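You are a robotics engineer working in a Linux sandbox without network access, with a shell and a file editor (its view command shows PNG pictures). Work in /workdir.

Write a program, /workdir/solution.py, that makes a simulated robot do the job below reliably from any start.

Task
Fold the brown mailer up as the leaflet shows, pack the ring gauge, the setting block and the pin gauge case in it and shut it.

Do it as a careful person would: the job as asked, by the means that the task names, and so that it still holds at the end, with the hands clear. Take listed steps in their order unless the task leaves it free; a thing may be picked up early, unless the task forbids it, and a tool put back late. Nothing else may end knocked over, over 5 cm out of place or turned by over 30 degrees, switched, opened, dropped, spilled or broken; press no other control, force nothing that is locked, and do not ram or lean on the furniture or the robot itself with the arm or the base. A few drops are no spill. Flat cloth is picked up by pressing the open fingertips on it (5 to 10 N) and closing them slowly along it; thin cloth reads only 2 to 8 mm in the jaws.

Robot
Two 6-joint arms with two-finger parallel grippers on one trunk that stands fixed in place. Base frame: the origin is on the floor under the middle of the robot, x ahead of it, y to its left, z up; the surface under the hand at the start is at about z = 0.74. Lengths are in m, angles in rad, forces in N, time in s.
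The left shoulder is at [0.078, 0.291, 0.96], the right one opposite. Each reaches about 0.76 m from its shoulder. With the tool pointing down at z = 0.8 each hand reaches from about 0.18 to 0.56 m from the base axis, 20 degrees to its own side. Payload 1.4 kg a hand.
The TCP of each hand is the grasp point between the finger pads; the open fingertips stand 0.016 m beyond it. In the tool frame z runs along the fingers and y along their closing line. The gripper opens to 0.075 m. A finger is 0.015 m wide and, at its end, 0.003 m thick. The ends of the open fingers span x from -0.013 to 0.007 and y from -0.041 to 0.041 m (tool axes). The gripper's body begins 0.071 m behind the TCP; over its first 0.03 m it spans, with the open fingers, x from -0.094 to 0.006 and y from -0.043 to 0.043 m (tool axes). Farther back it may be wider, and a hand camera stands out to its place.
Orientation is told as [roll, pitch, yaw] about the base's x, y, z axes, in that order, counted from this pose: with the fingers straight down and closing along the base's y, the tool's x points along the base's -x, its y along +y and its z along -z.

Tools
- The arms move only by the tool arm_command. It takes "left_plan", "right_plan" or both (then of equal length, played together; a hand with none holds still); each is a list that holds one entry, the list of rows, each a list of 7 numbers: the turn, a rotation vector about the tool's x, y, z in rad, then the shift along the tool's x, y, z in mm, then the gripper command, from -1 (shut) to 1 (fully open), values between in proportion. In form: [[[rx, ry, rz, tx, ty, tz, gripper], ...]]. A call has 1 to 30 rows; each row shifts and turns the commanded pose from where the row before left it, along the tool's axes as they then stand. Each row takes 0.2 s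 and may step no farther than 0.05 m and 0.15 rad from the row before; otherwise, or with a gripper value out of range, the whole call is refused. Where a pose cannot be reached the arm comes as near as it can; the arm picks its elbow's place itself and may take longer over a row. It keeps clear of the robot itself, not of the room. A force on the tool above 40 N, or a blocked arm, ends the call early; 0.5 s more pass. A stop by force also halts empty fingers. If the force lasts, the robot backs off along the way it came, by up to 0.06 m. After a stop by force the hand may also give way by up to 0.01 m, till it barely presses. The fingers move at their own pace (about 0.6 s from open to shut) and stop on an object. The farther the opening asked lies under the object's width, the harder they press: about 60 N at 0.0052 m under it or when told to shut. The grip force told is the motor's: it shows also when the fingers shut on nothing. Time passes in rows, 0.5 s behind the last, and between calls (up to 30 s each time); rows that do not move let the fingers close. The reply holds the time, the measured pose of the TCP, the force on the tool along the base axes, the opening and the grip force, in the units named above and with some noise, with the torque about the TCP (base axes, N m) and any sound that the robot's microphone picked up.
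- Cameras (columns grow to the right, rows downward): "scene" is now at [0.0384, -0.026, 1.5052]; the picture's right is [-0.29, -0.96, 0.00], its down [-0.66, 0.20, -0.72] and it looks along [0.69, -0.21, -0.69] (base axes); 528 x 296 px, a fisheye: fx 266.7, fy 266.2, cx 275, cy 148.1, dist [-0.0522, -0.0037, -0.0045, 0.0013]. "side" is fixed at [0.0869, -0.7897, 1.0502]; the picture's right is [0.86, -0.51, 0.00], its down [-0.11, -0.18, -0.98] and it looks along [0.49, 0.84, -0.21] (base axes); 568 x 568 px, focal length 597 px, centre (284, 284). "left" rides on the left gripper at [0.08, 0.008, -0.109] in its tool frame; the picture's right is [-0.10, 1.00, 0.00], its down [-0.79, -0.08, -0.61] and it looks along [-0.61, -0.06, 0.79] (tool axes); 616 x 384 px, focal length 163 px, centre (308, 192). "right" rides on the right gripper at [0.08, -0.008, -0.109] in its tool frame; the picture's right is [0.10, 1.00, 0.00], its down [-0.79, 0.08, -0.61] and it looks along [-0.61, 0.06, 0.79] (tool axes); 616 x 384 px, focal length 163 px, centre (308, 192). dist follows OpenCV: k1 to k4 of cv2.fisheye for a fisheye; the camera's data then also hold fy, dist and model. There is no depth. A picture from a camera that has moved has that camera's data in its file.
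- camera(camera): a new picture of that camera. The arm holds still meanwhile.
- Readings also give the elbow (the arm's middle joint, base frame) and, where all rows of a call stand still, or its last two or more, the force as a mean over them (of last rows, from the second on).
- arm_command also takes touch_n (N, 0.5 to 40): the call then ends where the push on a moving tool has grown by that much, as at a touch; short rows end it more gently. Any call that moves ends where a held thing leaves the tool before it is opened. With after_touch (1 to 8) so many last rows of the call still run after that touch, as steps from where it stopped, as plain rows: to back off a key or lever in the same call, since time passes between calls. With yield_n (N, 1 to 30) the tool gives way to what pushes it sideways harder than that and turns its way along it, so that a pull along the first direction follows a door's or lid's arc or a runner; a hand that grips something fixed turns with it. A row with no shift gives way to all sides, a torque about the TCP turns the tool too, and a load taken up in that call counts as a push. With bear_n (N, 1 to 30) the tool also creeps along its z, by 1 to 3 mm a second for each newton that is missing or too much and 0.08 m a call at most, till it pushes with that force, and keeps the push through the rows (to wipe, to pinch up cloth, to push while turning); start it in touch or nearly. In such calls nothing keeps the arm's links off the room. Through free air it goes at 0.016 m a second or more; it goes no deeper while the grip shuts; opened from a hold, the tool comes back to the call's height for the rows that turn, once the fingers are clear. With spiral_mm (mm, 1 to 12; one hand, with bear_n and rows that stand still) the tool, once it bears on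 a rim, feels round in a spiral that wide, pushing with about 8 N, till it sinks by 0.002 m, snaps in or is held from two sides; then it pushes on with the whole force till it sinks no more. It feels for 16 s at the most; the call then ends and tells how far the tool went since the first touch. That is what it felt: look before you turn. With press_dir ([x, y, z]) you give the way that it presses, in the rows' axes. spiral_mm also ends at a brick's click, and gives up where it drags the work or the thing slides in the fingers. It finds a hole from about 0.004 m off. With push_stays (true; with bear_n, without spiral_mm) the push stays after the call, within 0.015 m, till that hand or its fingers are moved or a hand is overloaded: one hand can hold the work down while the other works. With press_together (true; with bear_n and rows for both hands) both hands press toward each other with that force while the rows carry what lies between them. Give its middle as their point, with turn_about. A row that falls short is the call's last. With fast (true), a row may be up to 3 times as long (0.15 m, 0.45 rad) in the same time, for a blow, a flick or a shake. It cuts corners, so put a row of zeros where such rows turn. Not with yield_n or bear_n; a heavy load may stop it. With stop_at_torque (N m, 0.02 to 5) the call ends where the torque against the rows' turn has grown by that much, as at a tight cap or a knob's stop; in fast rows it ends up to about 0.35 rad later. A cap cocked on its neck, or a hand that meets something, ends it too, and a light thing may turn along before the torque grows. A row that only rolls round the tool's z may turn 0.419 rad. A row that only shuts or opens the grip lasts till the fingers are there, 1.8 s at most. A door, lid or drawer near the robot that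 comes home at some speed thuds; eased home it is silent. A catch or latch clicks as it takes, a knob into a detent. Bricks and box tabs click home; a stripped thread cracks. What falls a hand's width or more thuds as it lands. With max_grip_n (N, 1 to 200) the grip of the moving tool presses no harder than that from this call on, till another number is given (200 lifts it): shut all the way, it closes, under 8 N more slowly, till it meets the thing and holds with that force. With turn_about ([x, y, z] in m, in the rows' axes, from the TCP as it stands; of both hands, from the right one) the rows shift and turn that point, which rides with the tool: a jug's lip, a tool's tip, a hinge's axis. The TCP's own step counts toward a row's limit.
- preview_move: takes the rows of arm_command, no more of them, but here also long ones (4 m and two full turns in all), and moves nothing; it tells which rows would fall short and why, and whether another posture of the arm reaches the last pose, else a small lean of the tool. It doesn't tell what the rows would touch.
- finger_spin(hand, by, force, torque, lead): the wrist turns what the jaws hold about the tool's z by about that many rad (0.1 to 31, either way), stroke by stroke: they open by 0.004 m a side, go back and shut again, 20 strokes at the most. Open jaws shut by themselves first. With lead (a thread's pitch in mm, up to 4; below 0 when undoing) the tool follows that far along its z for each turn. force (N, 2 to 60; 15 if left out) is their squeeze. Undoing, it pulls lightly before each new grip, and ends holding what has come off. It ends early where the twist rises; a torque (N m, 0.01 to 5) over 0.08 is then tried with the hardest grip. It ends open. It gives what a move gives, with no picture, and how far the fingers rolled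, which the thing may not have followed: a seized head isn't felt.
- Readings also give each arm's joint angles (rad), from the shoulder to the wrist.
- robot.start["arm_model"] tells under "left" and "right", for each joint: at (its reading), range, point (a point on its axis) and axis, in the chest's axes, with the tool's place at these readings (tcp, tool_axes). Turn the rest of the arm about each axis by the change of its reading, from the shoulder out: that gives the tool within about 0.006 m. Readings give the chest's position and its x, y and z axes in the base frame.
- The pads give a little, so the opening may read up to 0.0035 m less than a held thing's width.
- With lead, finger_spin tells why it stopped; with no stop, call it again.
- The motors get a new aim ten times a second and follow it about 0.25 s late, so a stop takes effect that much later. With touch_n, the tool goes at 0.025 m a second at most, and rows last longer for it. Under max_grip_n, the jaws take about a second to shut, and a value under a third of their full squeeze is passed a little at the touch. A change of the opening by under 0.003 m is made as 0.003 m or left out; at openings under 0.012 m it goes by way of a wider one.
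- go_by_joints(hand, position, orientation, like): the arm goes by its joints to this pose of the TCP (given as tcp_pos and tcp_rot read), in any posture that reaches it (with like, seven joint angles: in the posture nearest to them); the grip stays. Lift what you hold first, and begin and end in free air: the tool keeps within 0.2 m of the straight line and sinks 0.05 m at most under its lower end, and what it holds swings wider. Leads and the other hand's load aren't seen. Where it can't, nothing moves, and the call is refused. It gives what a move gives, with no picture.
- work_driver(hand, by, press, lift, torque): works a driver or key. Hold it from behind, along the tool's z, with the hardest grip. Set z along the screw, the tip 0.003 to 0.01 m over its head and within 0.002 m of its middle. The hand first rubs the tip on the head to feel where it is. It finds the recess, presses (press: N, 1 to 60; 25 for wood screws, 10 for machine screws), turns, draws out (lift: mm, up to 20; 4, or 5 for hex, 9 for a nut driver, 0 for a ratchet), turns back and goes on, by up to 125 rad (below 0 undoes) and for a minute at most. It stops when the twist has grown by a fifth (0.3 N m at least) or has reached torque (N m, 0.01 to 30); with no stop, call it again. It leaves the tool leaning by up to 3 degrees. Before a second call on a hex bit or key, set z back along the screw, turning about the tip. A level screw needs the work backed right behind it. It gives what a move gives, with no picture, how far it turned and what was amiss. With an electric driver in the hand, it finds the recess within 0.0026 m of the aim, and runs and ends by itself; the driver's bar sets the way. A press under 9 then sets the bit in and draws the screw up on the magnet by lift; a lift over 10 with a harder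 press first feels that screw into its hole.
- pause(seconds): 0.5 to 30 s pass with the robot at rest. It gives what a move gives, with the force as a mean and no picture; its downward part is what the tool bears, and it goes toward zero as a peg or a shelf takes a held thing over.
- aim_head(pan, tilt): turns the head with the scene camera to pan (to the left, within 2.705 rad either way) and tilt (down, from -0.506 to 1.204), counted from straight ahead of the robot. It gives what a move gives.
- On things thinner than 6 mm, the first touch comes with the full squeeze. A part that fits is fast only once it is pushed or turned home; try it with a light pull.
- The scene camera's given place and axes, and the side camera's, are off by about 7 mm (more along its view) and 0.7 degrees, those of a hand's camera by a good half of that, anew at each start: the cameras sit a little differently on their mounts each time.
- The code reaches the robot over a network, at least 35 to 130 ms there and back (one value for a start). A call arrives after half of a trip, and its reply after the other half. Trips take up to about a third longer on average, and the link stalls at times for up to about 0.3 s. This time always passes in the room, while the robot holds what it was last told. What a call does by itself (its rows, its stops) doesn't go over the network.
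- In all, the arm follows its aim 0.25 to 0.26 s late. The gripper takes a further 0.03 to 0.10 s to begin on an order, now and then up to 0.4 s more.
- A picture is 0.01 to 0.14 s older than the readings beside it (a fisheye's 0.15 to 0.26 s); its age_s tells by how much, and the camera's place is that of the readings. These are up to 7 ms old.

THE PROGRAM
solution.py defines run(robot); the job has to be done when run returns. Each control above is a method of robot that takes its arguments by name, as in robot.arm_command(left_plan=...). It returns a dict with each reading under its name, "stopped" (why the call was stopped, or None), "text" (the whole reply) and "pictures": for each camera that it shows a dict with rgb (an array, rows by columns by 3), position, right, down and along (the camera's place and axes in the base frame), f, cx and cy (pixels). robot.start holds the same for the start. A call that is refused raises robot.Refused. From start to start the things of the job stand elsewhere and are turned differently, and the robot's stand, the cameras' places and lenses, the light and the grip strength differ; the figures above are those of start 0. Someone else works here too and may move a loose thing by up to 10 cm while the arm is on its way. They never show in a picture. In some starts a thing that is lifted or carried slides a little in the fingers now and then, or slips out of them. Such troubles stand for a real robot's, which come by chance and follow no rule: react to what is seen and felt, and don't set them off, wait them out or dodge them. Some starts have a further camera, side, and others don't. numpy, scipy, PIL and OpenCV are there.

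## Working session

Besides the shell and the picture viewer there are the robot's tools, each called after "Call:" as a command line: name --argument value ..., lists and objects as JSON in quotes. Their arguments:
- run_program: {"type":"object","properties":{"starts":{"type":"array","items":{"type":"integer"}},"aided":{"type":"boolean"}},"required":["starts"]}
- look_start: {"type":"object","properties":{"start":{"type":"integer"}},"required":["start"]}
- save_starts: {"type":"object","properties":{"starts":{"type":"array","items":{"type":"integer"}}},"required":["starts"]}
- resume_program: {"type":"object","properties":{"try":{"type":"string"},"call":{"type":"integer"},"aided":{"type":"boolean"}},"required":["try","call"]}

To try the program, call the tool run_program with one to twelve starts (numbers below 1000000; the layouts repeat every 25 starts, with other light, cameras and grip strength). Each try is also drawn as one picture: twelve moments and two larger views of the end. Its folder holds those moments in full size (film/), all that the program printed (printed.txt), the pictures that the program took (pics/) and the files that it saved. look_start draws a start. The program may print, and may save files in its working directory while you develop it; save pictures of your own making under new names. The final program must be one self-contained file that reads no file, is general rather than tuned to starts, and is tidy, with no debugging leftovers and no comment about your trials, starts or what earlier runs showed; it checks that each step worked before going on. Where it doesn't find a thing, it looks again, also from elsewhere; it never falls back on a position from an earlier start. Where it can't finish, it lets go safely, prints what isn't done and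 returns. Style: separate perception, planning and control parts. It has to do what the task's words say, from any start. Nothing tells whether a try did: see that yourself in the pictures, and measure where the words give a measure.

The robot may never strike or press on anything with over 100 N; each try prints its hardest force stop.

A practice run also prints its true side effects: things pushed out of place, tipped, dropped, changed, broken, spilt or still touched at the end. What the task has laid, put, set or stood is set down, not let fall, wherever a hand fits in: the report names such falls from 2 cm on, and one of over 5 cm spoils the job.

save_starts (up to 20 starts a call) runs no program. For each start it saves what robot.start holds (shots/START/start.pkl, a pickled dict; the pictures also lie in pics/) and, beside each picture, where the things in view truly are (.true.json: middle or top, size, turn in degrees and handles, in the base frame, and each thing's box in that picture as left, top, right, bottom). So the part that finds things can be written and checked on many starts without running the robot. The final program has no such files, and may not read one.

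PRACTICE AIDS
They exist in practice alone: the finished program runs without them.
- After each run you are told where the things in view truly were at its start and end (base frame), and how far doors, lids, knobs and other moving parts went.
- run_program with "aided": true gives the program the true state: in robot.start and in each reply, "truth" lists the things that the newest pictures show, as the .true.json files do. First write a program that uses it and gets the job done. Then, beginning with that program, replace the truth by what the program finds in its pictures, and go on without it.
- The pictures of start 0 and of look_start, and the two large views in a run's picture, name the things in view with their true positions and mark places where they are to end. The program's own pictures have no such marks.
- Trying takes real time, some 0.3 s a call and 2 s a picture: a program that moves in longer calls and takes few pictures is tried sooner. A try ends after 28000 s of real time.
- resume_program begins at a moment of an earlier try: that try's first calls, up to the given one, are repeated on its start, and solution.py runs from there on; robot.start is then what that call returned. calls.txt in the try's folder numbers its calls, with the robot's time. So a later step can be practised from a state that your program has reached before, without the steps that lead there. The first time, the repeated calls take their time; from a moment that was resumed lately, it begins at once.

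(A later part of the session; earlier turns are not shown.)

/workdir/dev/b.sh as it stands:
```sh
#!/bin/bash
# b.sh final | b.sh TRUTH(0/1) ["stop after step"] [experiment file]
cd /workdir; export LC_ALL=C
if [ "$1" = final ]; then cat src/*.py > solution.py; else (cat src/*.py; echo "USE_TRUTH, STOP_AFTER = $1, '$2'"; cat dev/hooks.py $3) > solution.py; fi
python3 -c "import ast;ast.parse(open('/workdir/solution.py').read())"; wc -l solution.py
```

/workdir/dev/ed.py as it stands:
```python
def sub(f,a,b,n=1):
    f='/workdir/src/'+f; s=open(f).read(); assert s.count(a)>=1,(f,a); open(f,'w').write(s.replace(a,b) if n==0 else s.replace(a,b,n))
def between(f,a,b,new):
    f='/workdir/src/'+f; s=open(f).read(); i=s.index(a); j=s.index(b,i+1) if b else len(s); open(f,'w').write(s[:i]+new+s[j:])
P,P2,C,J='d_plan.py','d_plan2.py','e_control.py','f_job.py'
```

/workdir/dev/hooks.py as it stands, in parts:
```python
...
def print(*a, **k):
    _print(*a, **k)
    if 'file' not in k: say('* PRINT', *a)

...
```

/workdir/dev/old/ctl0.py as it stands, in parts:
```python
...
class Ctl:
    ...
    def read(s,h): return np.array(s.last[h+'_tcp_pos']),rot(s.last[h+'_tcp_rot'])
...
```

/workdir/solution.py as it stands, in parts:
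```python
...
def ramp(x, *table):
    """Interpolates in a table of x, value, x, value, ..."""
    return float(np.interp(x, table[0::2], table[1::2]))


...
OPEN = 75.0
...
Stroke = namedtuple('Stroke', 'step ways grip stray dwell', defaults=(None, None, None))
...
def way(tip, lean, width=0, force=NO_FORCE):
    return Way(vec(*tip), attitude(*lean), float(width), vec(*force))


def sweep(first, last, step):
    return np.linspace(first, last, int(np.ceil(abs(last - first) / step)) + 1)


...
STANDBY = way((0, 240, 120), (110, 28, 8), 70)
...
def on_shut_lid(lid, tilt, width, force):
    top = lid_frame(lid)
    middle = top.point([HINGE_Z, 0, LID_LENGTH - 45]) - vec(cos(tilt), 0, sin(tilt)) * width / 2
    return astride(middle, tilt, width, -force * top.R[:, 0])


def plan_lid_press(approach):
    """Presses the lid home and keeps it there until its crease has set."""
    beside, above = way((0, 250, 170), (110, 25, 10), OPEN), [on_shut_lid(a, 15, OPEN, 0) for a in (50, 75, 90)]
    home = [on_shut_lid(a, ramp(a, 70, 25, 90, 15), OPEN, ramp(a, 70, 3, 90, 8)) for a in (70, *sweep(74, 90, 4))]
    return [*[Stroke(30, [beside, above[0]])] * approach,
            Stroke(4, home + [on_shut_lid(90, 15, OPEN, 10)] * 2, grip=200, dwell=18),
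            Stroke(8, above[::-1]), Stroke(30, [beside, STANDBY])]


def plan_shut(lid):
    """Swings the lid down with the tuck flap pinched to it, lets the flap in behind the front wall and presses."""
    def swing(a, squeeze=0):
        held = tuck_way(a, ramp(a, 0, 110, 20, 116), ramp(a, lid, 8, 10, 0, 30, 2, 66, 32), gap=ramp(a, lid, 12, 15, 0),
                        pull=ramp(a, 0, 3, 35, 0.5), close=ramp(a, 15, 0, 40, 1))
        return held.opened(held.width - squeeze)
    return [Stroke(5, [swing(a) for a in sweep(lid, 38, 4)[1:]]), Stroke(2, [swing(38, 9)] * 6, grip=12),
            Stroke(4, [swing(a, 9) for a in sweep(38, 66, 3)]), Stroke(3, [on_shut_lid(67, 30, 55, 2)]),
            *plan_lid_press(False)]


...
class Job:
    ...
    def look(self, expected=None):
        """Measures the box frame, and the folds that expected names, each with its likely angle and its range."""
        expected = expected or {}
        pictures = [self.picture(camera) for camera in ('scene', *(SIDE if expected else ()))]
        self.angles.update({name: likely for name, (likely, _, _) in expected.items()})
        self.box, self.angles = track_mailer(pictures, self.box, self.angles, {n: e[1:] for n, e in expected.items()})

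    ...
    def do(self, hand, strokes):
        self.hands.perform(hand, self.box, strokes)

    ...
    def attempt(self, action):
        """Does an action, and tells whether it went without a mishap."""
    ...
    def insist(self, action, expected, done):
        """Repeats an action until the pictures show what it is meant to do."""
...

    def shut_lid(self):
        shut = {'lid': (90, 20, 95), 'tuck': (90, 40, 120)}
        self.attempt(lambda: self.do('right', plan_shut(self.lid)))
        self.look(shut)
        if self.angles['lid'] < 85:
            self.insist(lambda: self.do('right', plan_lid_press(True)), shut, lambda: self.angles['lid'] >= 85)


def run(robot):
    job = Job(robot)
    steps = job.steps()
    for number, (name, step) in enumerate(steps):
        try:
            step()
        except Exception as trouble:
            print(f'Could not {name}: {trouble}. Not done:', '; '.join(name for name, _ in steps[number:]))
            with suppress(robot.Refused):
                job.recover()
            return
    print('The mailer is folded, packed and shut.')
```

```bash
cd /workdir; PYTHONPATH=dev python3 - <<'EOF'
from ed import *
between(P, "def plan_lid_press(approach):", "def plan_shut(lid):", '''BESIDE_LID = way((0, 250, 170), (110, 25, 10), OPEN)


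def plan_lid_approach():
    return [Stroke(30, [BESIDE_LID, on_shut_lid(50, 15, OPEN, 0)])]


def plan_lid_press():
    """Presses the lid home and keeps it there until its crease has set."""
    home = [on_shut_lid(a, ramp(a, 70, 25, 90, 15), OPEN, ramp(a, 70, 3, 90, 8)) for a in sweep(70, 90, 4)]
    return [Stroke(4, home + [on_shut_lid(90, 15, OPEN, 10)] * 2, grip=200, dwell=18),
            Stroke(8, [on_shut_lid(a, 15, OPEN, 0) for a in (90, 75, 50)]), Stroke(30, [BESIDE_LID, STANDBY])]


''')
sub(P, """Stroke(3, [on_shut_lid(67, 30, 55, 2)]),
            *plan_lid_press(False)]""", """Stroke(3, [on_shut_lid(67, 30, 55, 2)])]""")
sub(P, '''def plan_shut(lid):
    """Swings the lid down with the tuck flap pinched to it, lets the flap in behind the front wall and presses."""''', '''def plan_lid_swing(lid):
    """Swings the lid down with the tuck flap pinched to it, and lets the flap in behind the front wall."""''')
between(J, "    def shut_lid(self):", "def run(robot):", '''    def shut_lid(self):
        def press_again():
            self.do('right', plan_lid_approach() + plan_lid_press())
        shut = {'lid': (90, 20, 95), 'tuck': (90, 40, 120)}
        self.attempt(lambda: self.do('right', plan_lid_swing(self.lid) + plan_lid_press()))
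        self.look(shut)
        if self.angles['lid'] < 85:
            self.insist(press_again, shut, lambda: self.angles['lid'] >= 85)


''')
EOF
dev/b.sh final; cat > dev/unused.py <<'EOF'
import ast,re,collections
src=open('/workdir/solution.py').read(); t=ast.parse(src)
words=collections.Counter(re.findall(r'[A-Za-z_]\w*',src))
names=set()
for n in ast.walk(t):
    if isinstance(n,(ast.FunctionDef,ast.ClassDef)): names.add(n.name)
    if isinstance(n,ast.Name) and isinstance(n.ctx,ast.Store): names.add(n.id)
    if isinstance(n,ast.Attribute) and isinstance(n.ctx,ast.Store): names.add(n.attr)
    if isinstance(n,ast.alias): names.add(n.asname or n.name)
print('once only:',[n for n in names if words[n]<2])
for f in ast.walk(t):
    if isinstance(f,ast.FunctionDef):
        used={n.id for n in ast.walk(f) if isinstance(n,ast.Name) and isinstance(n.ctx,ast.Load)}
        st={n.id for n in ast.walk(f) if isinstance(n,ast.Name) and isinstance(n.ctx,ast.Store)}|{a.arg for a in f.args.args}
        u=st-used-{'_','self'}
        if u: print(f.name,u)
EOF
python3 dev/unused.py; grep -n '.\{121,\}' src/*.py | sed -E 's/^src\///' | cut -c1-190
```

```text
2002 solution.py
once only: ['run']
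card_evidence {'light'}
a_kin.py:134:    elbow = np.degrees(np.arccos(np.clip((reach ** 2 - UPPER_ARM ** 2 - FOREARM ** 2) / (2 * UPPER_ARM * FOREARM), -1, 1)))
b_model.py:125:        parts.append((Frame(a, turn(2, atan2(along[1], along[0])) @ turn(1, atan2(np.hypot(*along[:2]), along[2]))), solid))
c_see2.py:117:    pose = climb(lambda pose: window.score(window.draw([(placed(pose), gauge.solid)])), pose, [4, 4, 8 * (len(yaws) > 1)], 4)
d_plan.py:111:    return [Stroke(30, [free.shifted(0, 0, z) for z in (100, 42, 5)]), Stroke(10, [hold.pressing(0, 0, hold.force[2]), hold])]
d_plan.py:155:    slide = [edge(angle, length + 8 * (1 - k), down=down * (0.7 + 0.3 * k), inward=inward * k) for k in sweep(0, 1, 0.125)]
d_plan.py:168:        return edge_way(vec(203, 92, 0), vec(0, 1, 0), a, radius, (180, 7 + 0.3 * a, 20), 70, deep=gap_under(angle, 65), **forces)
d_plan.py:175:            Stroke(8, [edge(40, inward=4, lift=1), edge(25, inward=1), off, off.shifted(0, 0, 15), off.shifted(0, 0, 50)]),
d_plan.py:202:    return [Stroke(30, [way((40, 150, 160), (110, 25, 15)), on_lid(back + 12)]), Stroke(6, [on_lid(back - ramp(front, 8, 14, 22, 9))])]
d_plan.py:206:    rise = [under_front(a, inward=ramp(a, 30, 4, 55, 4, 80, 0), lift=ramp(a, 30, 3.5, 70, 4.5)) for a in sweep(24, 85, 5)]
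d_plan.py:207:    return [Stroke(7, rise), Stroke(10, [under_front(70), under_front(55), under_front(42), under_front(42, 84), under_front(48, 110)]),
d_plan.py:214:        return front_edge(a, ramp(a, 75, 73, 105, 58), -45, ramp(a, 80, 40, 130, 50), 26, lift=force, deep=ramp(a, 75, 13, 105, 0),
d_plan.py:217:    return [Stroke(30, [ABOVE_FRONT, push(start, 0).shifted(-8, 0, 50)]), Stroke(12, [push(start, 0).shifted(-8, 0, 0)]),
d_plan.py:218:            Stroke(8, [push(a, ramp(a, start, 0, 80, 4)) for a in sweep(start, 134, 7)]), Stroke(4, [push(150, 19)] * 4 + [push(146, 11)], dwell=8),
d_plan.py:237:            Stroke(8, [edge(67, inward=2, lift=1), edge(50, inward=1), edge(34), edge(34, 95)]), Stroke(30, [STANDBY.shifted(0, 40, 0)])]
d_plan.py:277:        strokes += [Stroke(10, slide), Stroke(4, [press(148, 20)] * 4 + [press(142, 6)], dwell=8), Stroke(8, [press(138, 3)]),
d_plan.py:296:            Stroke(6, [at(-85, 54, 0.5), at(-62, 56, 1.5)]), Stroke(4, [at(-86, 56)]), Stroke(30, [at(-92, 110), STANDBY])]
d_plan.py:303:    return [Stroke(30, [at(0, 190), at(20, y)]), Stroke(8, [at(x, y, 3)]), Stroke(10, [at(30, y)]), Stroke(30, [at(0, 190), STANDBY])]
d_plan.py:328:            Stroke(20, [push(50, radius=90, height=30, least_lean=140)]), Stroke(30, [way((0, 230, 70), (100, 48, 8)), STANDBY])]
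d_plan.py:340:            Stroke(12, [over_ears(x, 27, 40)]), Stroke(4, [over_ears(x, 27, 12)]), Stroke(3, [over_ears(x, 27, 0)] * 6, grip=6),
d_plan.py:341:            Stroke(3, [over_ears(x, 14, 0, 3), over_ears(x, 11, 0, 7), over_ears(x, 11, 0, 11)]), Stroke(3, [held] * 4, grip=200)]
d_plan.py:353:    return [Stroke(5, [free, free.opened(34).shifted(0, 0, 2)], grip=200), Stroke(10, [over_ears(-5, 45, 34), over_ears(-20, 105, 34)]),
d_plan.py:368:        return finger(y, z, ramp(a, 15, 48, 70, 15), ramp(a, 0, 10, 50, 22), ramp(a, 35, 0, 75, OPEN), (-1.2 * sin(slope), 1.2 * cos(slope)))
d_plan.py:380:            Stroke(4, [over(a) for a in sweep(125, 170, 5)] + [pinch(0)] * 4), Stroke(4, [pinch(30, 21).shifted(6, 4, 0)])]
d_plan.py:403:    return [Stroke(4, [on_ridge(17, 40, 10), on_ridge(30, 40)]), Stroke(10, [over_ears(5, 60, 40), over_ears(-20, 105, 40)]),
d_plan.py:435:    return [Stroke(30, [way((40, 260, 220), (120, 40, 15), OPEN), beside_tuck(lid, 130, x)]), Stroke(12, [beside_tuck(lid, 58, x)]),
d_plan.py:456:    return [Stroke(30, [way((60, 280, 150), (120, 40, 15), 30), wing_way(lid, 0, radius=100, gap=20), wing_way(lid, 0, gap=20)]),
d_plan.py:461:    return [wing_way(lid, a, ramp(a, 0, 0, 15, 4, 110, 4.5, 140, 0)) for a in sweep(7.5, 180, 7.5)] + [wing_way(lid, 180)] * 3
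d_plan.py:465:    return [Stroke(4, [wing_way(lid, 180)]), Stroke(8, [wing_way(lid, a) for a in sweep(172.5, 60, 7.5)] + [wing_way(lid, 50, radius=100)]),
d_plan.py:470:    """Pushes a wing, which has set too far in while it was held, out again so that it comes to rest square to the lid."""
d_plan.py:500:    return [Stroke(30, [way((40, 230, 240), (90, 40, 20), 20), above, tuck_way(lid, 0, 22, 10, reach=52, clear=25)]), Stroke(6, fold)]
d_plan2.py:40:        return min(margin, BEAM.distance(points).min() + 5, mailer, board.min() + 10, self.bench.left + 15 - points[:, 1].max())
d_plan2.py:53:        for hand, heading, lean, shift in product(SIDE, headings, leans, {0, long * (len(leans) > 1) * 0.3 * gauge.length}):
d_plan2.py:57:                cost = abs(lean - 12) / 10 + shift / 5 + (1 - cos(heading)) * 2 + 10 * (SIDE[hand] * self.box.local(frame.p)[1] < 0)
d_plan2.py:65:        places = table_grid(max(bench.near + 70, 330), bench.far - 50, bench.right + 100, bench.left - 70, 20).reshape(-1, 3)
d_plan2.py:99:    return way((0, y, 4 + PAD * sin(PACKING_LEAN) + CARD), (180, -y / 8, PACKING_LEAN), GAUGES[name].width - 10).out_of(box)
e_control.py:141:                                                 orientation=list(reply[hand + '_tcp_rot']), like=list(reply[hand + '_joint angles']))
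f_job.py:167:        raise Trouble(f'{TRIES} tries did not do it' + ''.join(f', {name} at {self.angles[name]:.0f}' for name in expected))
f_job.py:172:            self.hands.move({hand: [hold.pressing(0, 0, 0).shifted(0, 0, z) for z in (90, 5)] for hand, hold in holds.items()})
f_job.py:181:            resting = {hand: self.hands.aim(hand)._replace(tip=tip, force=NO_FORCE) for hand, tip in self.hands.tips().items()}
f_job.py:251:        self.insist(lift_back, {'back': (45, 0, 70), 'lid': (0, -10, 40), 'left wing': (24, 0, 45)}, lambda: self.angles['back'] > 22)
f_job.py:279:        self.insist(crease, {'back': (80, 40, 105), 'lid': (0, -10, 40), 'left wing': (19, 0, 60)}, lambda: self.angles['back'] > 62)
f_job.py:367:        self.insist(roll, {outer: (90, 0, 95), ridge: (90, 0, 100), inner: (90, 0, 120)}, lambda: self.hands.clicks >= 2)
f_job.py:368:        self.angles.update({part: 90 for part in (outer, ridge, inner, f'{hand} front ear', f'{hand} back ear')}, front=87, back=87)
f_job.py:406:                self.hands.move({hand: [down.opened(shut + 10)] + [down.opened(shut)] * 3 + [down.opened(shut).shifted(0, 0, 12)]}, 5)
f_job.py:466:        ways, holder = [way.for_hand(hand).out_of(self.box) for way in wing_fold_ways(self.lid)], self.hands.aim(OTHER[hand])
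f_job.py:467:        self.hands.move({hand: ways, OTHER[hand]: [holder.pressing(*(holder.force - 0.6 * way.force)) for way in ways]}, 6)
f_job.py:502:        self.insist(fold, {'lid': (-14, -25, 10), 'tuck': (112, 0, 130)}, lambda: self.held and self.angles['tuck'] > 85)
```

```bash
cd /workdir && cat dev/b.sh && wc -l src/*.py solution.py && grep -n '.\{121,\}' src/*.py | cut -c1-200
```

```text
#!/bin/bash
# b.sh final | b.sh TRUTH(0/1) ["stop after step"] [experiment file]
cd /workdir; export LC_ALL=C
if [ "$1" = final ]; then cat src/*.py > solution.py; else (cat src/*.py; echo "USE_TRUTH, STOP_AFTER = $1, '$2'"; cat dev/hooks.py $3) > solution.py; fi
python3 -c "import ast;ast.parse(open('/workdir/solution.py').read())"; wc -l solution.py
   148 src/a_kin.py
   126 src/b_model.py
   222 src/c_see.py
   119 src/c_see2.py
    60 src/c_see3.py
   530 src/d_plan.py
    99 src/d_plan2.py
   172 src/e_control.py
   526 src/f_job.py
  2002 solution.py
  4004 total
src/a_kin.py:134:    elbow = np.degrees(np.arccos(np.clip((reach ** 2 - UPPER_ARM ** 2 - FOREARM ** 2) / (2 * UPPER_ARM * FOREARM), -1, 1)))
src/b_model.py:125:        parts.append((Frame(a, turn(2, atan2(along[1], along[0])) @ turn(1, atan2(np.hypot(*along[:2]), along[2]))), solid))
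src/c_see2.py:117:    pose = climb(lambda pose: window.score(window.draw([(placed(pose), gauge.solid)])), pose, [4, 4, 8 * (len(yaws) > 1)], 4)
src/d_plan.py:111:    return [Stroke(30, [free.shifted(0, 0, z) for z in (100, 42, 5)]), Stroke(10, [hold.pressing(0, 0, hold.force[2]), hold])]
src/d_plan.py:155:    slide = [edge(angle, length + 8 * (1 - k), down=down * (0.7 + 0.3 * k), inward=inward * k) for k in sweep(0, 1, 0.125)]
src/d_plan.py:168:        return edge_way(vec(203, 92, 0), vec(0, 1, 0), a, radius, (180, 7 + 0.3 * a, 20), 70, deep=gap_under(angle, 65), **forces)
src/d_plan.py:175:            Stroke(8, [edge(40, inward=4, lift=1), edge(25, inward=1), off, off.shifted(0, 0, 15), off.shifted(0, 0, 50)]),
src/d_plan.py:202:    return [Stroke(30, [way((40, 150, 160), (110, 25, 15)), on_lid(back + 12)]), Stroke(6, [on_lid(back - ramp(front, 8, 14, 22, 9))])]
src/d_plan.py:206:    rise = [under_front(a, inward=ramp(a, 30, 4, 55, 4, 80, 0), lift=ramp(a, 30, 3.5, 70, 4.5)) for a in sweep(24, 85, 5)]
src/d_plan.py:207:    return [Stroke(7, rise), Stroke(10, [under_front(70), under_front(55), under_front(42), under_front(42, 84), under_front(48, 110)]),
src/d_plan.py:214:        return front_edge(a, ramp(a, 75, 73, 105, 58), -45, ramp(a, 80, 40, 130, 50), 26, lift=force, deep=ramp(a, 75, 13, 105, 0),
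src/d_plan.py:217:    return [Stroke(30, [ABOVE_FRONT, push(start, 0).shifted(-8, 0, 50)]), Stroke(12, [push(start, 0).shifted(-8, 0, 0)]),
src/d_plan.py:218:            Stroke(8, [push(a, ramp(a, start, 0, 80, 4)) for a in sweep(start, 134, 7)]), Stroke(4, [push(150, 19)] * 4 + [push(146, 11)], dwell=8),
src/d_plan.py:237:            Stroke(8, [edge(67, inward=2, lift=1), edge(50, inward=1), edge(34), edge(34, 95)]), Stroke(30, [STANDBY.shifted(0, 40, 0)])]
src/d_plan.py:277:        strokes += [Stroke(10, slide), Stroke(4, [press(148, 20)] * 4 + [press(142, 6)], dwell=8), Stroke(8, [press(138, 3)]),
src/d_plan.py:296:            Stroke(6, [at(-85, 54, 0.5), at(-62, 56, 1.5)]), Stroke(4, [at(-86, 56)]), Stroke(30, [at(-92, 110), STANDBY])]
src/d_plan.py:303:    return [Stroke(30, [at(0, 190), at(20, y)]), Stroke(8, [at(x, y, 3)]), Stroke(10, [at(30, y)]), Stroke(30, [at(0, 190), STANDBY])]
src/d_plan.py:328:            Stroke(20, [push(50, radius=90, height=30, least_lean=140)]), Stroke(30, [way((0, 230, 70), (100, 48, 8)), STANDBY])]
src/d_plan.py:340:            Stroke(12, [over_ears(x, 27, 40)]), Stroke(4, [over_ears(x, 27, 12)]), Stroke(3, [over_ears(x, 27, 0)] * 6, grip=6),
src/d_plan.py:341:            Stroke(3, [over_ears(x, 14, 0, 3), over_ears(x, 11, 0, 7), over_ears(x, 11, 0, 11)]), Stroke(3, [held] * 4, grip=200)]
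src/d_plan.py:353:    return [Stroke(5, [free, free.opened(34).shifted(0, 0, 2)], grip=200), Stroke(10, [over_ears(-5, 45, 34), over_ears(-20, 105, 34)]),
src/d_plan.py:368:        return finger(y, z, ramp(a, 15, 48, 70, 15), ramp(a, 0, 10, 50, 22), ramp(a, 35, 0, 75, OPEN), (-1.2 * sin(slope), 1.2 * cos(slope)))
src/d_plan.py:380:            Stroke(4, [over(a) for a in sweep(125, 170, 5)] + [pinch(0)] * 4), Stroke(4, [pinch(30, 21).shifted(6, 4, 0)])]
src/d_plan.py:403:    return [Stroke(4, [on_ridge(17, 40, 10), on_ridge(30, 40)]), Stroke(10, [over_ears(5, 60, 40), over_ears(-20, 105, 40)]),
src/d_plan.py:435:    return [Stroke(30, [way((40, 260, 220), (120, 40, 15), OPEN), beside_tuck(lid, 130, x)]), Stroke(12, [beside_tuck(lid, 58, x)]),
src/d_plan.py:456:    return [Stroke(30, [way((60, 280, 150), (120, 40, 15), 30), wing_way(lid, 0, radius=100, gap=20), wing_way(lid, 0, gap=20)]),
src/d_plan.py:461:    return [wing_way(lid, a, ramp(a, 0, 0, 15, 4, 110, 4.5, 140, 0)) for a in sweep(7.5, 180, 7.5)] + [wing_way(lid, 180)] * 3
src/d_plan.py:465:    return [Stroke(4, [wing_way(lid, 180)]), Stroke(8, [wing_way(lid, a) for a in sweep(172.5, 60, 7.5)] + [wing_way(lid, 50, radius=100)]),
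src/d_plan.py:470:    """Pushes a wing, which has set too far in while it was held, out again so that it comes to rest square to the lid."""
src/d_plan.py:500:    return [Stroke(30, [way((40, 230, 240), (90, 40, 20), 20), above, tuck_way(lid, 0, 22, 10, reach=52, clear=25)]), Stroke(6, fold)]
src/d_plan2.py:40:        return min(margin, BEAM.distance(points).min() + 5, mailer, board.min() + 10, self.bench.left + 15 - points[:, 1].max())
src/d_plan2.py:53:        for hand, heading, lean, shift in product(SIDE, headings, leans, {0, long * (len(leans) > 1) * 0.3 * gauge.length}):
src/d_plan2.py:57:                cost = abs(lean - 12) / 10 + shift / 5 + (1 - cos(heading)) * 2 + 10 * (SIDE[hand] * self.box.local(frame.p)[1] < 0)
src/d_plan2.py:65:        places = table_grid(max(bench.near + 70, 330), bench.far - 50, bench.right + 100, bench.left - 70, 20).reshape(-1, 3)
src/d_plan2.py:99:    return way((0, y, 4 + PAD * sin(PACKING_LEAN) + CARD), (180, -y / 8, PACKING_LEAN), GAUGES[name].width - 10).out_of(box)
src/e_control.py:141:                                                 orientation=list(reply[hand + '_tcp_rot']), like=list(reply[hand + '_joint angles']))
src/f_job.py:167:        raise Trouble(f'{TRIES} tries did not do it' + ''.join(f', {name} at {self.angles[name]:.0f}' for name in expected))
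src/f_job.py:172:            self.hands.move({hand: [hold.pressing(0, 0, 0).shifted(0, 0, z) for z in (90, 5)] for hand, hold in holds.items()})
src/f_job.py:181:            resting = {hand: self.hands.aim(hand)._replace(tip=tip, force=NO_FORCE) for hand, tip in self.hands.tips().items()}
src/f_job.py:251:        self.insist(lift_back, {'back': (45, 0, 70), 'lid': (0, -10, 40), 'left wing': (24, 0, 45)}, lambda: self.angles['back'] > 22)
src/f_job.py:279:        self.insist(crease, {'back': (80, 40, 105), 'lid': (0, -10, 40), 'left wing': (19, 0, 60)}, lambda: self.angles['back'] > 62)
src/f_job.py:367:        self.insist(roll, {outer: (90, 0, 95), ridge: (90, 0, 100), inner: (90, 0, 120)}, lambda: self.hands.clicks >= 2)
src/f_job.py:368:        self.angles.update({part: 90 for part in (outer, ridge, inner, f'{hand} front ear', f'{hand} back ear')}, front=87, back=87)
src/f_job.py:406:                self.hands.move({hand: [down.opened(shut + 10)] + [down.opened(shut)] * 3 + [down.opened(shut).shifted(0, 0, 12)]}, 5)
src/f_job.py:466:        ways, holder = [way.for_hand(hand).out_of(self.box) for way in wing_fold_ways(self.lid)], self.hands.aim(OTHER[hand])
src/f_job.py:467:        self.hands.move({hand: ways, OTHER[hand]: [holder.pressing(*(holder.force - 0.6 * way.force)) for way in ways]}, 6)
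src/f_job.py:502:        self.insist(fold, {'lid': (-14, -25, 10), 'tuck': (112, 0, 130)}, lambda: self.held and self.angles['tuck'] > 85)
```

```bash
cd /workdir && cat src/f_job.py
```

```text
# ----------------------------------------------------------------------------------------------------------------
# The job
# ----------------------------------------------------------------------------------------------------------------

TABLE = flat_frame(0, 0, 0)
HEAD_TILT = 1.1
TRIES, MISHAPS = 5, 10
UPRIGHT = {'front': (90, 55, 100), 'back': (90, 55, 100)}


class Job:
    """Does the steps in their order, looks after each, and repeats one that did not work."""

    def __init__(self, robot):
        self.robot, self.calibration = robot, Calibration()
        self.hands = Hands(robot, self.calibration)
        self.box = self.bench = self.places = self.place = self.held = self.lid = None
        self.angles, self.gauges, self.mishaps = dict(FLAT), {}, 0
        self.glimpses = {name: [] for name in GAUGES}

    def steps(self):
        return [('find the mailer', self.survey),
                ('clear the gauges out of the way', self.clear_table),
                ('raise the back wall', self.raise_back),
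                ('raise the front wall', self.raise_front),
                ('crease the back wall', self.crease_back),
                ('fold the ears in', self.fold_all_ears),
                ('stand the back wall upright', self.clamp_back_wall),
                ('bend the lid out of the way', self.bend_lid_back),
                ('lock the left side wall', lambda: self.roll_side('left', lambda: self.hold('right', 'side'))),
                ('lock the right side wall', lambda: self.roll_side('right', lambda: self.clamp_side_wall('left'))),
                ('press the left side wall home', self.seat_left_wall),
                *((f'pack the {name}', lambda name=name: self.pack(name)) for name in GAUGES),
                ('fold the left wing in', self.hold_lid),
                ('fold the right wing in', self.fold_right_wing),
                ('fold the tuck flap', self.fold_tuck),
                ('shut the lid', self.shut_lid)]

    # --- looking

    def picture(self, camera):
        reply = self.robot.camera(camera=camera)
        return self.calibration.correct(Picture(camera, reply['pictures'][camera], {**self.hands.reply, **reply}))

    def look(self, expected=None):
        """Measures the box frame, and the folds that expected names, each with its likely angle and its range."""
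        expected = expected or {}
        pictures = [self.picture(camera) for camera in ('scene', *(SIDE if expected else ()))]
        self.angles.update({name: likely for name, (likely, _, _) in expected.items()})
        self.box, self.angles = track_mailer(pictures, self.box, self.angles, {n: e[1:] for n, e in expected.items()})

    def gauge_picture(self, camera, name, inside=False):
        """A picture in which the mailer and the other gauges count as hidden; inside, the mailer's floor does not."""
        picture = self.picture(camera)
        picture.robot += mailer_parts(self.box, self.angles, FLAT if inside else PANELS) + [self.bench.leaflet()]
        picture.robot += [(frame, GAUGES[other].margin) for other, frame in self.gauges.items() if other != name]
        return picture

    def seek_on_bench(self, name, camera, passed_over=()):
        picture = self.gauge_picture(camera, name)
        picture.robot += [(frame, GAUGES[name].margin) for frame in passed_over]
        return find_gauge(picture, name, self.bench.area(), 0.56)

    def seek_in_tray(self, name, camera):
        x, y, _ = self.box.p
        return find_gauge(self.gauge_picture(camera, name, True), name, (x - 48, x + 48, y - 85, y + 85), 0.45, True)

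    def sightings(self, name, tray):
        """What one view after another finds of a gauge. The hands' far views come last, and tell each place once."""
        for posture, hand in zip((PARK, LOOK_OUT), SIDE):
            self.attempt(lambda: self.both(TABLE, [posture]))
            yield tray and self.seek_in_tray(name, 'scene') or self.seek_on_bench(name, 'scene')
            if tray:
                self.do(hand, [Stroke(30, OVER_TRAY)])
                found = self.seek_in_tray(name, hand)
                self.do(hand, [Stroke(30, OVER_TRAY[:1])])
                yield found
        for posture, hand in product((PARK, LOOK_OUT), SIDE):
            self.attempt(lambda: self.both(TABLE, [posture]))
            found = self.seek_on_bench(name, hand, self.glimpses[name])
            self.glimpses[name] += [found] if found else []
            yield found

    def locate(self, name, tray=False):
        """Seeks a gauge all over the bench, and in the tray if there is one."""
        found = next(filter(None, self.sightings(name, tray)), None)
        if not found:
            raise Trouble(f'the {name} is nowhere to be seen')
        self.gauges[name] = found

    # --- acting

    def do(self, hand, strokes):
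        self.hands.perform(hand, self.box, strokes)

    def both(self, frame, ways, step=30):
        self.hands.move({hand: [way.for_hand(hand).out_of(frame) for way in ways] for hand in SIDE}, step)

    def each(self, ways, step):
        """Moves both hands together, each through its own waypoints in the box frame."""
        self.hands.move({hand: [way.for_hand(hand).out_of(self.box) for way in ways[hand]] for hand in SIDE}, step)

    def in_box(self, hand):
        """A hand's waypoint in the box frame, told for the left hand."""
        return self.hands.aim(hand).out_of(self.box.inverse()).for_hand(hand)

    def hold(self, hand, where):
        """Holds the blank down with one hand, after dragging it back if it has strayed."""
        self.drag_to(self.place, 3)
        if self.held != (hand, where):
            self.let_go()
            self.held = hand, where
            self.do(hand, plan_hold(HOLDS[where]))

    def let_go(self):
        if not self.held:
            return
        (hand, where), self.held = self.held, None
        if where == 'wing':
            self.do(hand, plan_wing_release(self.lid) + plan_wing_trim(self.lid))
            self.look({'left wing': (90, 30, 130)})
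        else:
            self.do(hand, (plan_release if where in HOLDS else plan_unclamp)(self.in_box(hand)))
            self.look({'front': (84, 55, 95), 'back': (82, 55, 95), 'lid': (-18, -40, 10)} if where == 'ears' else None)

    def count(self, mishap):
        self.mishaps += 1
        if self.mishaps > MISHAPS:
            raise Trouble(f'too much went wrong; at last {mishap}')
        print('Trying again:', mishap)

    def recover(self):
        """Puts back a held gauge and takes both hands off the work, last the one that holds the mailer down."""
        if self.hands.carrying:
            name, hand, at = self.hands.carrying
            with suppress(Trouble):
                high = self.hands.aim(hand).shifted(0, 0, 110 - self.hands.tip(hand)[2])
                self.hands.move({hand: [high, at.opened(high.width).shifted(0, 0, 100)]}, 20)
                self.set_down(name, hand, at, (50, 20, 5), 24)
        self.held = self.hands.carrying = None
        x, y, _ = self.box.p if self.box else (0, 0, 0)
        for hand in sorted(SIDE, key=lambda hand: self.hands.aim(hand).force.any()):
            with suppress(Trouble):
                self.hands.back_off(hand)
            with suppress(Trouble):
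                self.hands.perform(hand, flat_frame(max(x, 300), y, 0), [Stroke(30, [STANDBY])])

    def attempt(self, action):
        """Does an action, and tells whether it went without a mishap."""
        try:
            action()
        except Mishap as mishap:
            self.count(mishap)
            self.recover()
            return False
        return True

    def insist(self, action, expected, done):
        """Repeats an action until the pictures show what it is meant to do."""
        for _ in range(TRIES):
            self.attempt(action)
            self.look(expected)
            if done():
                return
        raise Trouble(f'{TRIES} tries did not do it' + ''.join(f', {name} at {self.angles[name]:.0f}' for name in expected))

    def drag_to(self, goal, slack=1.4):
        def drag():
            holds = {hand: drag_hold(hand, self.box) for hand in SIDE}
            self.hands.move({hand: [hold.pressing(0, 0, 0).shifted(0, 0, z) for z in (90, 5)] for hand, hold in holds.items()})
            self.hands.move({hand: [hold] for hand, hold in holds.items()}, 5)
            for _ in range(8):
                before = self.hands.tips()
                self.hands.move(drag_leg({hand: self.hands.aim(hand) for hand in SIDE}, before, self.box, goal), 5)
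                self.box = dragged = carried_along(self.box, before, self.hands.tips())
                self.look()
                if close_together(self.box, goal, 1) or not close_together(self.box, dragged, 7):
                    break
            resting = {hand: self.hands.aim(hand)._replace(tip=tip, force=NO_FORCE) for hand, tip in self.hands.tips().items()}
            self.hands.move({hand: [resting[hand].shifted(0, 0, z) for z in (0, 8, 40, 90)] for hand in SIDE}, 12)
            self.both(goal, [STANDBY])
        self.place = goal
        if not close_together(self.box, goal, slack):
            self.let_go()
            self.insist(drag, {}, lambda: close_together(self.box, goal, slack))

    # --- getting ready

    def seek_blank(self):
        """Gives a picture of the head camera and the rough frame of the flat blank in it."""
        for posture in (PARK, LOOK_OUT):
            self.both(TABLE, [posture])
            overview = self.picture('scene')
            blank = find_blank(overview)
            if blank:
                return overview, blank
        raise Trouble('the blank is nowhere to be seen')

    def survey(self):
        """Finds the blank and the bench, and calibrates both arms against the blank's outline."""
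        self.robot.aim_head(pan=0, tilt=HEAD_TILT)
        overview, self.box = self.seek_blank()
        for _ in range(TRIES):
            self.calibration.forget()
            self.box = self.calibration.learn(overview, self.box)
            middle = work_places(find_bench(overview, self.box))[0].p[1]
            above = flat_frame(np.clip(self.box.p[0], 345, 390), middle, 0)
            for hand in SIDE:
                for view in CALIBRATION_WAYS:
                    self.hands.perform(hand, above, [Stroke(30, [view] * 2)])
                    self.box = self.calibration.learn(self.picture(hand), self.box)
                self.hands.perform(hand, TABLE, [Stroke(30, [PARK])])
            overview, blank = self.seek_blank()
            if self.calibration.sound() and close_together(blank, self.box, 3):
                self.bench = find_bench(overview, self.box)
                self.places = work_places(self.bench)
                return
            self.box = blank
        raise Trouble('the hand cameras do not make out the blank')

    def clear_table(self):
        for name in ('pin gauge case', 'setting block', 'ring gauge'):
            self.locate(name)
        in_the_way = folding_space(self.box, self.places)
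        for _, name in product(range(TRIES), GAUGES):
            if in_the_way(name, self.gauges[name].p):
                self.attempt(lambda: self.shift_gauge(name, in_the_way))
                self.locate(name)
        self.look()

    # --- folding the tray

    def raise_back(self):
        def lift_wing():
            self.hold('right', 'lid')
            self.do('left', plan_wing_lift(self.angles['left wing']))

        def lift_back():
            if self.angles['left wing'] < 12:
                self.insist(lift_wing, {'left wing': (24, 0, 45)}, lambda: self.angles['left wing'] >= 12)
            self.hold('right', 'base against the back' if self.box.p[0] > 295 else 'base near the beam')
            self.do('left', plan_back_lift())

        def bend_back():
            self.place = flat_frame(max(self.place.p[0], 300), self.place.p[1], 0)
            self.hold('right', 'side')
            self.do('left', plan_back_crease(self.angles['back'], False))
        self.drag_to(self.places[0])
        self.insist(lift_back, {'back': (45, 0, 70), 'lid': (0, -10, 40), 'left wing': (24, 0, 45)}, lambda: self.angles['back'] > 22)
        self.insist(bend_back, {'back': (62, 30, 85), 'lid': (0, -10, 40)}, lambda: self.angles['back'] > 45)

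    def raise_front(self):
        def lift():
            self.drag_to(self.place, 3)
            self.let_go()
            self.look({'back': (52, 25, 80)})
            back, hold = self.angles['back'], HOLDS['base against the front']
            self.do('right', plan_front_wait())
            self.do('left', plan_rock(back, self.angles['front']))
            self.do('right', [Stroke(5, [under_front(24)])])
            self.do('left', [Stroke(5, [on_lid(back + 8)])] + plan_hold(hold)[:1])
            self.held = 'left', 'base against the front'
            self.each({'left': [hold], 'right': [under_front(24, inward=4, lift=3.5)]}, 10)
            self.do('right', plan_front_lift())

        def crease():
            self.hold('right', 'side')
            self.do('left', plan_front_crease(self.angles['front']))
        self.drag_to(self.places[1])
        self.insist(lift, {'front': (40, 0, 70)}, lambda: self.angles['front'] > 22)
        self.insist(crease, {'front': (70, 20, 100)}, lambda: self.angles['front'] > 55)

    def crease_back(self):
        def crease():
            self.hold('right', 'side')
            self.do('left', plan_back_crease(self.angles['back'], True))
        self.insist(crease, {'back': (80, 40, 105), 'lid': (0, -10, 40), 'left wing': (19, 0, 60)}, lambda: self.angles['back'] > 62)

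    def fold_ears(self, hand):
        for end, wall in ((1, 'back'), (-1, 'front')):
            def fold():
                self.hold(OTHER[hand], 'side')
                self.do(hand, plan_ear(end))
            ear = f'{hand} {wall} ear'
            if self.angles[ear] < 75:
                self.insist(fold, {wall: (70, 40, 100), ear: (92, 0, 130)}, lambda: self.angles[ear] > 75)

    def fold_all_ears(self):
        """A left wing that stands high is in the hand's way; it can be bent back only once the back wall is held."""
        if self.angles['left wing'] > 23:
            self.fold_ears('right')
            self.bend_lid_back()
        for hand in SIDE:
            self.fold_ears(hand)

    def clamp_back_wall(self):
        """Leaves the right hand holding the back wall upright by its ear."""
        def clamp():
            self.hold('left', 'side')
            self.do('right', plan_back_upright() + plan_front_upright() + plan_ear_clamp())
            self.do('left', plan_release(self.in_box('left')))
            self.held = 'right', 'ears'
        if self.held != ('right', 'ears') or self.angles['back'] < 83:
            self.insist(clamp, UPRIGHT, lambda: self.held and self.angles['back'] > 83)

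    def clamp_side_wall(self, hand):
        """Leaves a hand holding the tray by its finished side wall."""
        if self.held != (hand, 'wall'):
            self.do(hand, plan_wall_clamp())
            self.let_go()
            self.held = hand, 'wall'

    def put_tray_back(self):
        """Draws a tray that has strayed back to its place, by the side wall that is farther from the robot."""
        def drag():
            hand = 'left' if flat_pose(self.box)[2] < 0 else 'right'
            self.clamp_side_wall(hand)
            free = self.in_box(hand).pressing(0, 0, 0)
            self.do(hand, [Stroke(6, [free])])
            self.box = self.place
            self.do(hand, [Stroke(6, [free] * 2)])
            self.let_go()
        if not close_together(self.box, self.place, 4):
            self.insist(drag, {}, lambda: close_together(self.box, self.place, 4))

    def bend_lid_back(self):
        def bend():
            self.clamp_back_wall()
            if self.angles['left wing'] > 10:
                self.do('left', plan_lid_push(142, 125, 110))
            self.do('left', plan_lid_push(10, 140, 122))
        self.insist(bend, {'back': (91, 60, 95), 'lid': (-15, -30, 20), 'left wing': (2, -25, 40)},
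                    lambda: self.angles['back'] > 83 and self.angles['lid'] < -6 and self.angles['left wing'] < 14)

    def press_ridge(self, hand):
        """Presses a rolled side wall down, harder each time, until both of its tabs have clicked, and once more."""
        self.hands.arms[hand].contact = RIDGE_CONTACT
        pressing = False
        for force in RIDGE_FORCES:
            locked = self.hands.clicks >= 2
            try:
                self.do(hand, ([] if pressing else plan_ridge_press()) + plan_ridge_cycle(force))
                pressing = True
            except Mishap as mishap:
                self.count(mishap)
                pressing = False
            if locked:
                break
        self.do(hand, plan_ridge_release())
        self.hands.arms[hand].contact = FINGERTIP

    def roll_side(self, hand, steady):
        outer, ridge, inner = (f'{hand} {part}' for part in ('outer', 'ridge', 'inner'))

        def curl():
            steady()
            self.do(hand, plan_curl(side_edge_height(hand, self.angles)))

        def roll():
            steady()
            self.hands.clicks = 0
            self.do(hand, plan_roll())
            self.press_ridge(hand)
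        self.insist(curl, {inner: (20, 0, 60), ridge: (10, 0, 40)}, lambda: side_edge_height(hand, self.angles) > 25)
        self.insist(roll, {outer: (90, 0, 95), ridge: (90, 0, 100), inner: (90, 0, 120)}, lambda: self.hands.clicks >= 2)
        self.angles.update({part: 90 for part in (outer, ridge, inner, f'{hand} front ear', f'{hand} back ear')}, front=87, back=87)

    def seat_left_wall(self):
        """The wall that was locked first goes further down once the other one holds the ears square."""
        def press():
            self.clamp_side_wall('left')
            self.do('right', plan_wall_clamp())
            self.held = 'right', 'wall'
            self.do('left', plan_unclamp(self.in_box('left'))[:1])
            self.press_ridge('left')
        self.attempt(press)

    # --- packing

    def surroundings(self):
        return Surroundings(self.bench, self.box, self.angles, self.gauges)

    def take(self, name, leans):
        """Grips a gauge and lifts it a little. Gives the grasp, or None if the gauge cannot be reached so."""
        confirmed = None
        for _ in range(2 * TRIES):
            grasp = self.surroundings().grasp(name, leans)
            if not grasp:
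                return None
            hand, at = grasp.hand, grasp.way
            self.hands.move({hand: [hover(at, 130), hover(at, 60)]})
            x, y, _ = self.gauges[name].p
            seen = find_gauge(self.gauge_picture(hand, name), name, (x - 30, x + 30, y - 30, y + 30), 0.42) or confirmed
            if seen:
                self.gauges[name] = seen
                again = self.surroundings().grasp(name, leans)
                if not again or again.hand != hand or np.trace(again.way.R.T @ at.R) < 2.8:
                    self.hands.move({hand: [hover(at, 130)]})
                    continue
                grasp, at = again, again.way
                shut = GAUGES[name].width - 10
                self.hands.follow({hand: [hover(at, 30), at.shifted(0, 0, 6), at]}, 10)
                down = self.hands.aim(hand)
                self.hands.move({hand: [down.opened(shut + 10)] + [down.opened(shut)] * 3 + [down.opened(shut).shifted(0, 0, 12)]}, 5)
                if self.hands.grips(hand, GAUGES[name].width):
                    self.hands.carrying = name, hand, at
                    return grasp
                self.hands.move({hand: [down.opened(shut), down]}, 6)
            self.hands.move({hand: [hover(at, 130)]})
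            self.locate(name)
            confirmed = np.linalg.norm(self.gauges[name].p - [x, y, 0]) < 8 and self.gauges[name]
        raise Trouble(f'the {name} could not be gripped')

    def carry(self, grasp, ways):
        """Lifts a gripped gauge just clear of the others and takes it through some waypoints."""
        hand, width = grasp.hand, self.hands.aim(grasp.hand).width
        self.hands.follow({hand: [grasp.way.opened(width).shifted(0, 0, CARRY_HEIGHT)] * 2}, 10, UP)
        sag = self.hands.aim(hand).tip[2] - self.hands.tip(hand)[2]
        self.hands.move({hand: [way.opened(width).shifted(0, 0, sag) for way in ways]}, 15)

    def set_down(self, name, hand, at, heights, gap):
        """Lowers a held gauge until it bears on what is under it, and opens the jaws by a gap."""
        at = at.opened(GAUGES[name].width - 10)
        self.hands.follow({hand: [at.shifted(0, 0, z) for z in heights]}, 10)
        down = self.hands.aim(hand).shifted(0, 0, -heights[-1])
        self.hands.move({hand: [down.pressing(0, 0, -3)]}, 3)
        self.hands.carrying = None
        free = down.opened(GAUGES[name].width + gap)._replace(tip=self.hands.tip(hand) + UP)
        self.hands.move({hand: [down, free, free]}, 3)
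        self.hands.move({hand: [free.shifted(0, 0, 25), free.shifted(0, 0, 105)]}, 10)

    def shift_gauge(self, name, in_the_way):
        """Moves a gauge, low over the table, to a free place within easy reach."""
        grasp = self.take(name, (-12, 0, 12, PACKING_LEAN, 36, 46))
        if grasp:
            at = self.surroundings().parking_way(name, grasp, in_the_way)
            self.carry(grasp, [at.shifted(0, 0, CARRY_HEIGHT)])
            self.set_down(name, grasp.hand, at, (20, 5), 24)

    def pack(self, name):
        def put_in():
            grasp = self.take(name, (PACKING_LEAN,))
            if not grasp:
                return self.shift_gauge(name, folding_space(self.box, [self.box] * 2))
            hand, at = grasp.hand, slot_way(name, self.box)
            beside = at.shifted(*(self.box.R[:, 1] * (SIDE[hand] * 215 - SLOTS[name])))
            self.carry(grasp, [beside.shifted(0, 0, CARRY_HEIGHT), beside.shifted(0, 0, 95), at.shifted(0, 0, 95)])
            self.set_down(name, hand, at, (85, 50, 18, 5), 6)
            self.do(hand, [Stroke(30, [STANDBY.shifted(0, -25, 20)])])
        self.attempt(self.let_go)
        self.put_tray_back()
        for _ in range(TRIES + 2):
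            self.locate(name, tray=True)
            if lies_in_tray(self.gauges[name], self.box):
                return
            self.attempt(put_in)
        raise Trouble(f'the {name} could not be packed')

    # --- shutting

    def pinch_wing(self, hand):
        """Folds a wing flat against the lid while the other hand, which holds the lid, pushes back."""
        self.do(hand, plan_wing_approach(self.lid))
        ways, holder = [way.for_hand(hand).out_of(self.box) for way in wing_fold_ways(self.lid)], self.hands.aim(OTHER[hand])
        self.hands.move({hand: ways, OTHER[hand]: [holder.pressing(*(holder.force - 0.6 * way.force)) for way in ways]}, 6)

    def hold_lid(self):
        """Leaves the left hand holding the open lid, with the left wing folded against it."""
        def pinch():
            self.let_go()
            self.put_tray_back()
            self.both(self.box, [STANDBY])
            self.look({'lid': (-16, -35, 10), 'tuck': (0, -20, 30)})
            self.lid = np.clip(self.angles['lid'], -14, -6)
            self.do('right', plan_tuck_clamp(self.lid, self.angles))
            self.hands.confirm_card('right', 1)
            self.look({'lid': (self.lid, -25, 10), 'tuck': (14, -10, 30)})
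            self.pinch_wing('left')
            self.hands.confirm_card('left', 2)
            self.do('left', [Stroke(4, [bearing(wing_way(self.lid, 180), 14)])])
            self.do('right', plan_tuck_unclamp(self.lid))
            self.held, self.angles['left wing'] = ('left', 'wing'), 172
        if self.held != ('left', 'wing'):
            self.insist(pinch, {'lid': (-14, -25, 10)}, lambda: self.held)

    def fold_right_wing(self):
        """Folds the wing a little past square, where it keeps the tuck flap from being folded too far."""
        def fold():
            self.hold_lid()
            self.pinch_wing('right')
            self.robot.pause(seconds=3)
            self.do('right', plan_wing_release(self.lid) + [Stroke(30, [STANDBY])])
        self.insist(fold, {'lid': (-14, -25, 10), 'right wing': (95, 0, 130)}, lambda: self.angles['right wing'] > 89)

    def fold_tuck(self):
        """Leaves the right hand astride the lid and its folded tuck flap."""
        def fold():
            self.hold_lid()
            self.do('right', plan_tuck_fold(self.lid))
        self.insist(fold, {'lid': (-14, -25, 10), 'tuck': (112, 0, 130)}, lambda: self.held and self.angles['tuck'] > 85)
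        self.let_go()

    def shut_lid(self):
        def press_again():
            self.do('right', plan_lid_approach() + plan_lid_press())
        shut = {'lid': (90, 20, 95), 'tuck': (90, 40, 120)}
        self.attempt(lambda: self.do('right', plan_lid_swing(self.lid) + plan_lid_press()))
        self.look(shut)
        if self.angles['lid'] < 85:
            self.insist(press_again, shut, lambda: self.angles['lid'] >= 85)


def run(robot):
    job = Job(robot)
    steps = job.steps()
    for number, (name, step) in enumerate(steps):
        try:
            step()
        except Exception as trouble:
            print(f'Could not {name}: {trouble}. Not done:', '; '.join(name for name, _ in steps[number:]))
            with suppress(robot.Refused):
                job.recover()
            return
    print('The mailer is folded, packed and shut.')
```

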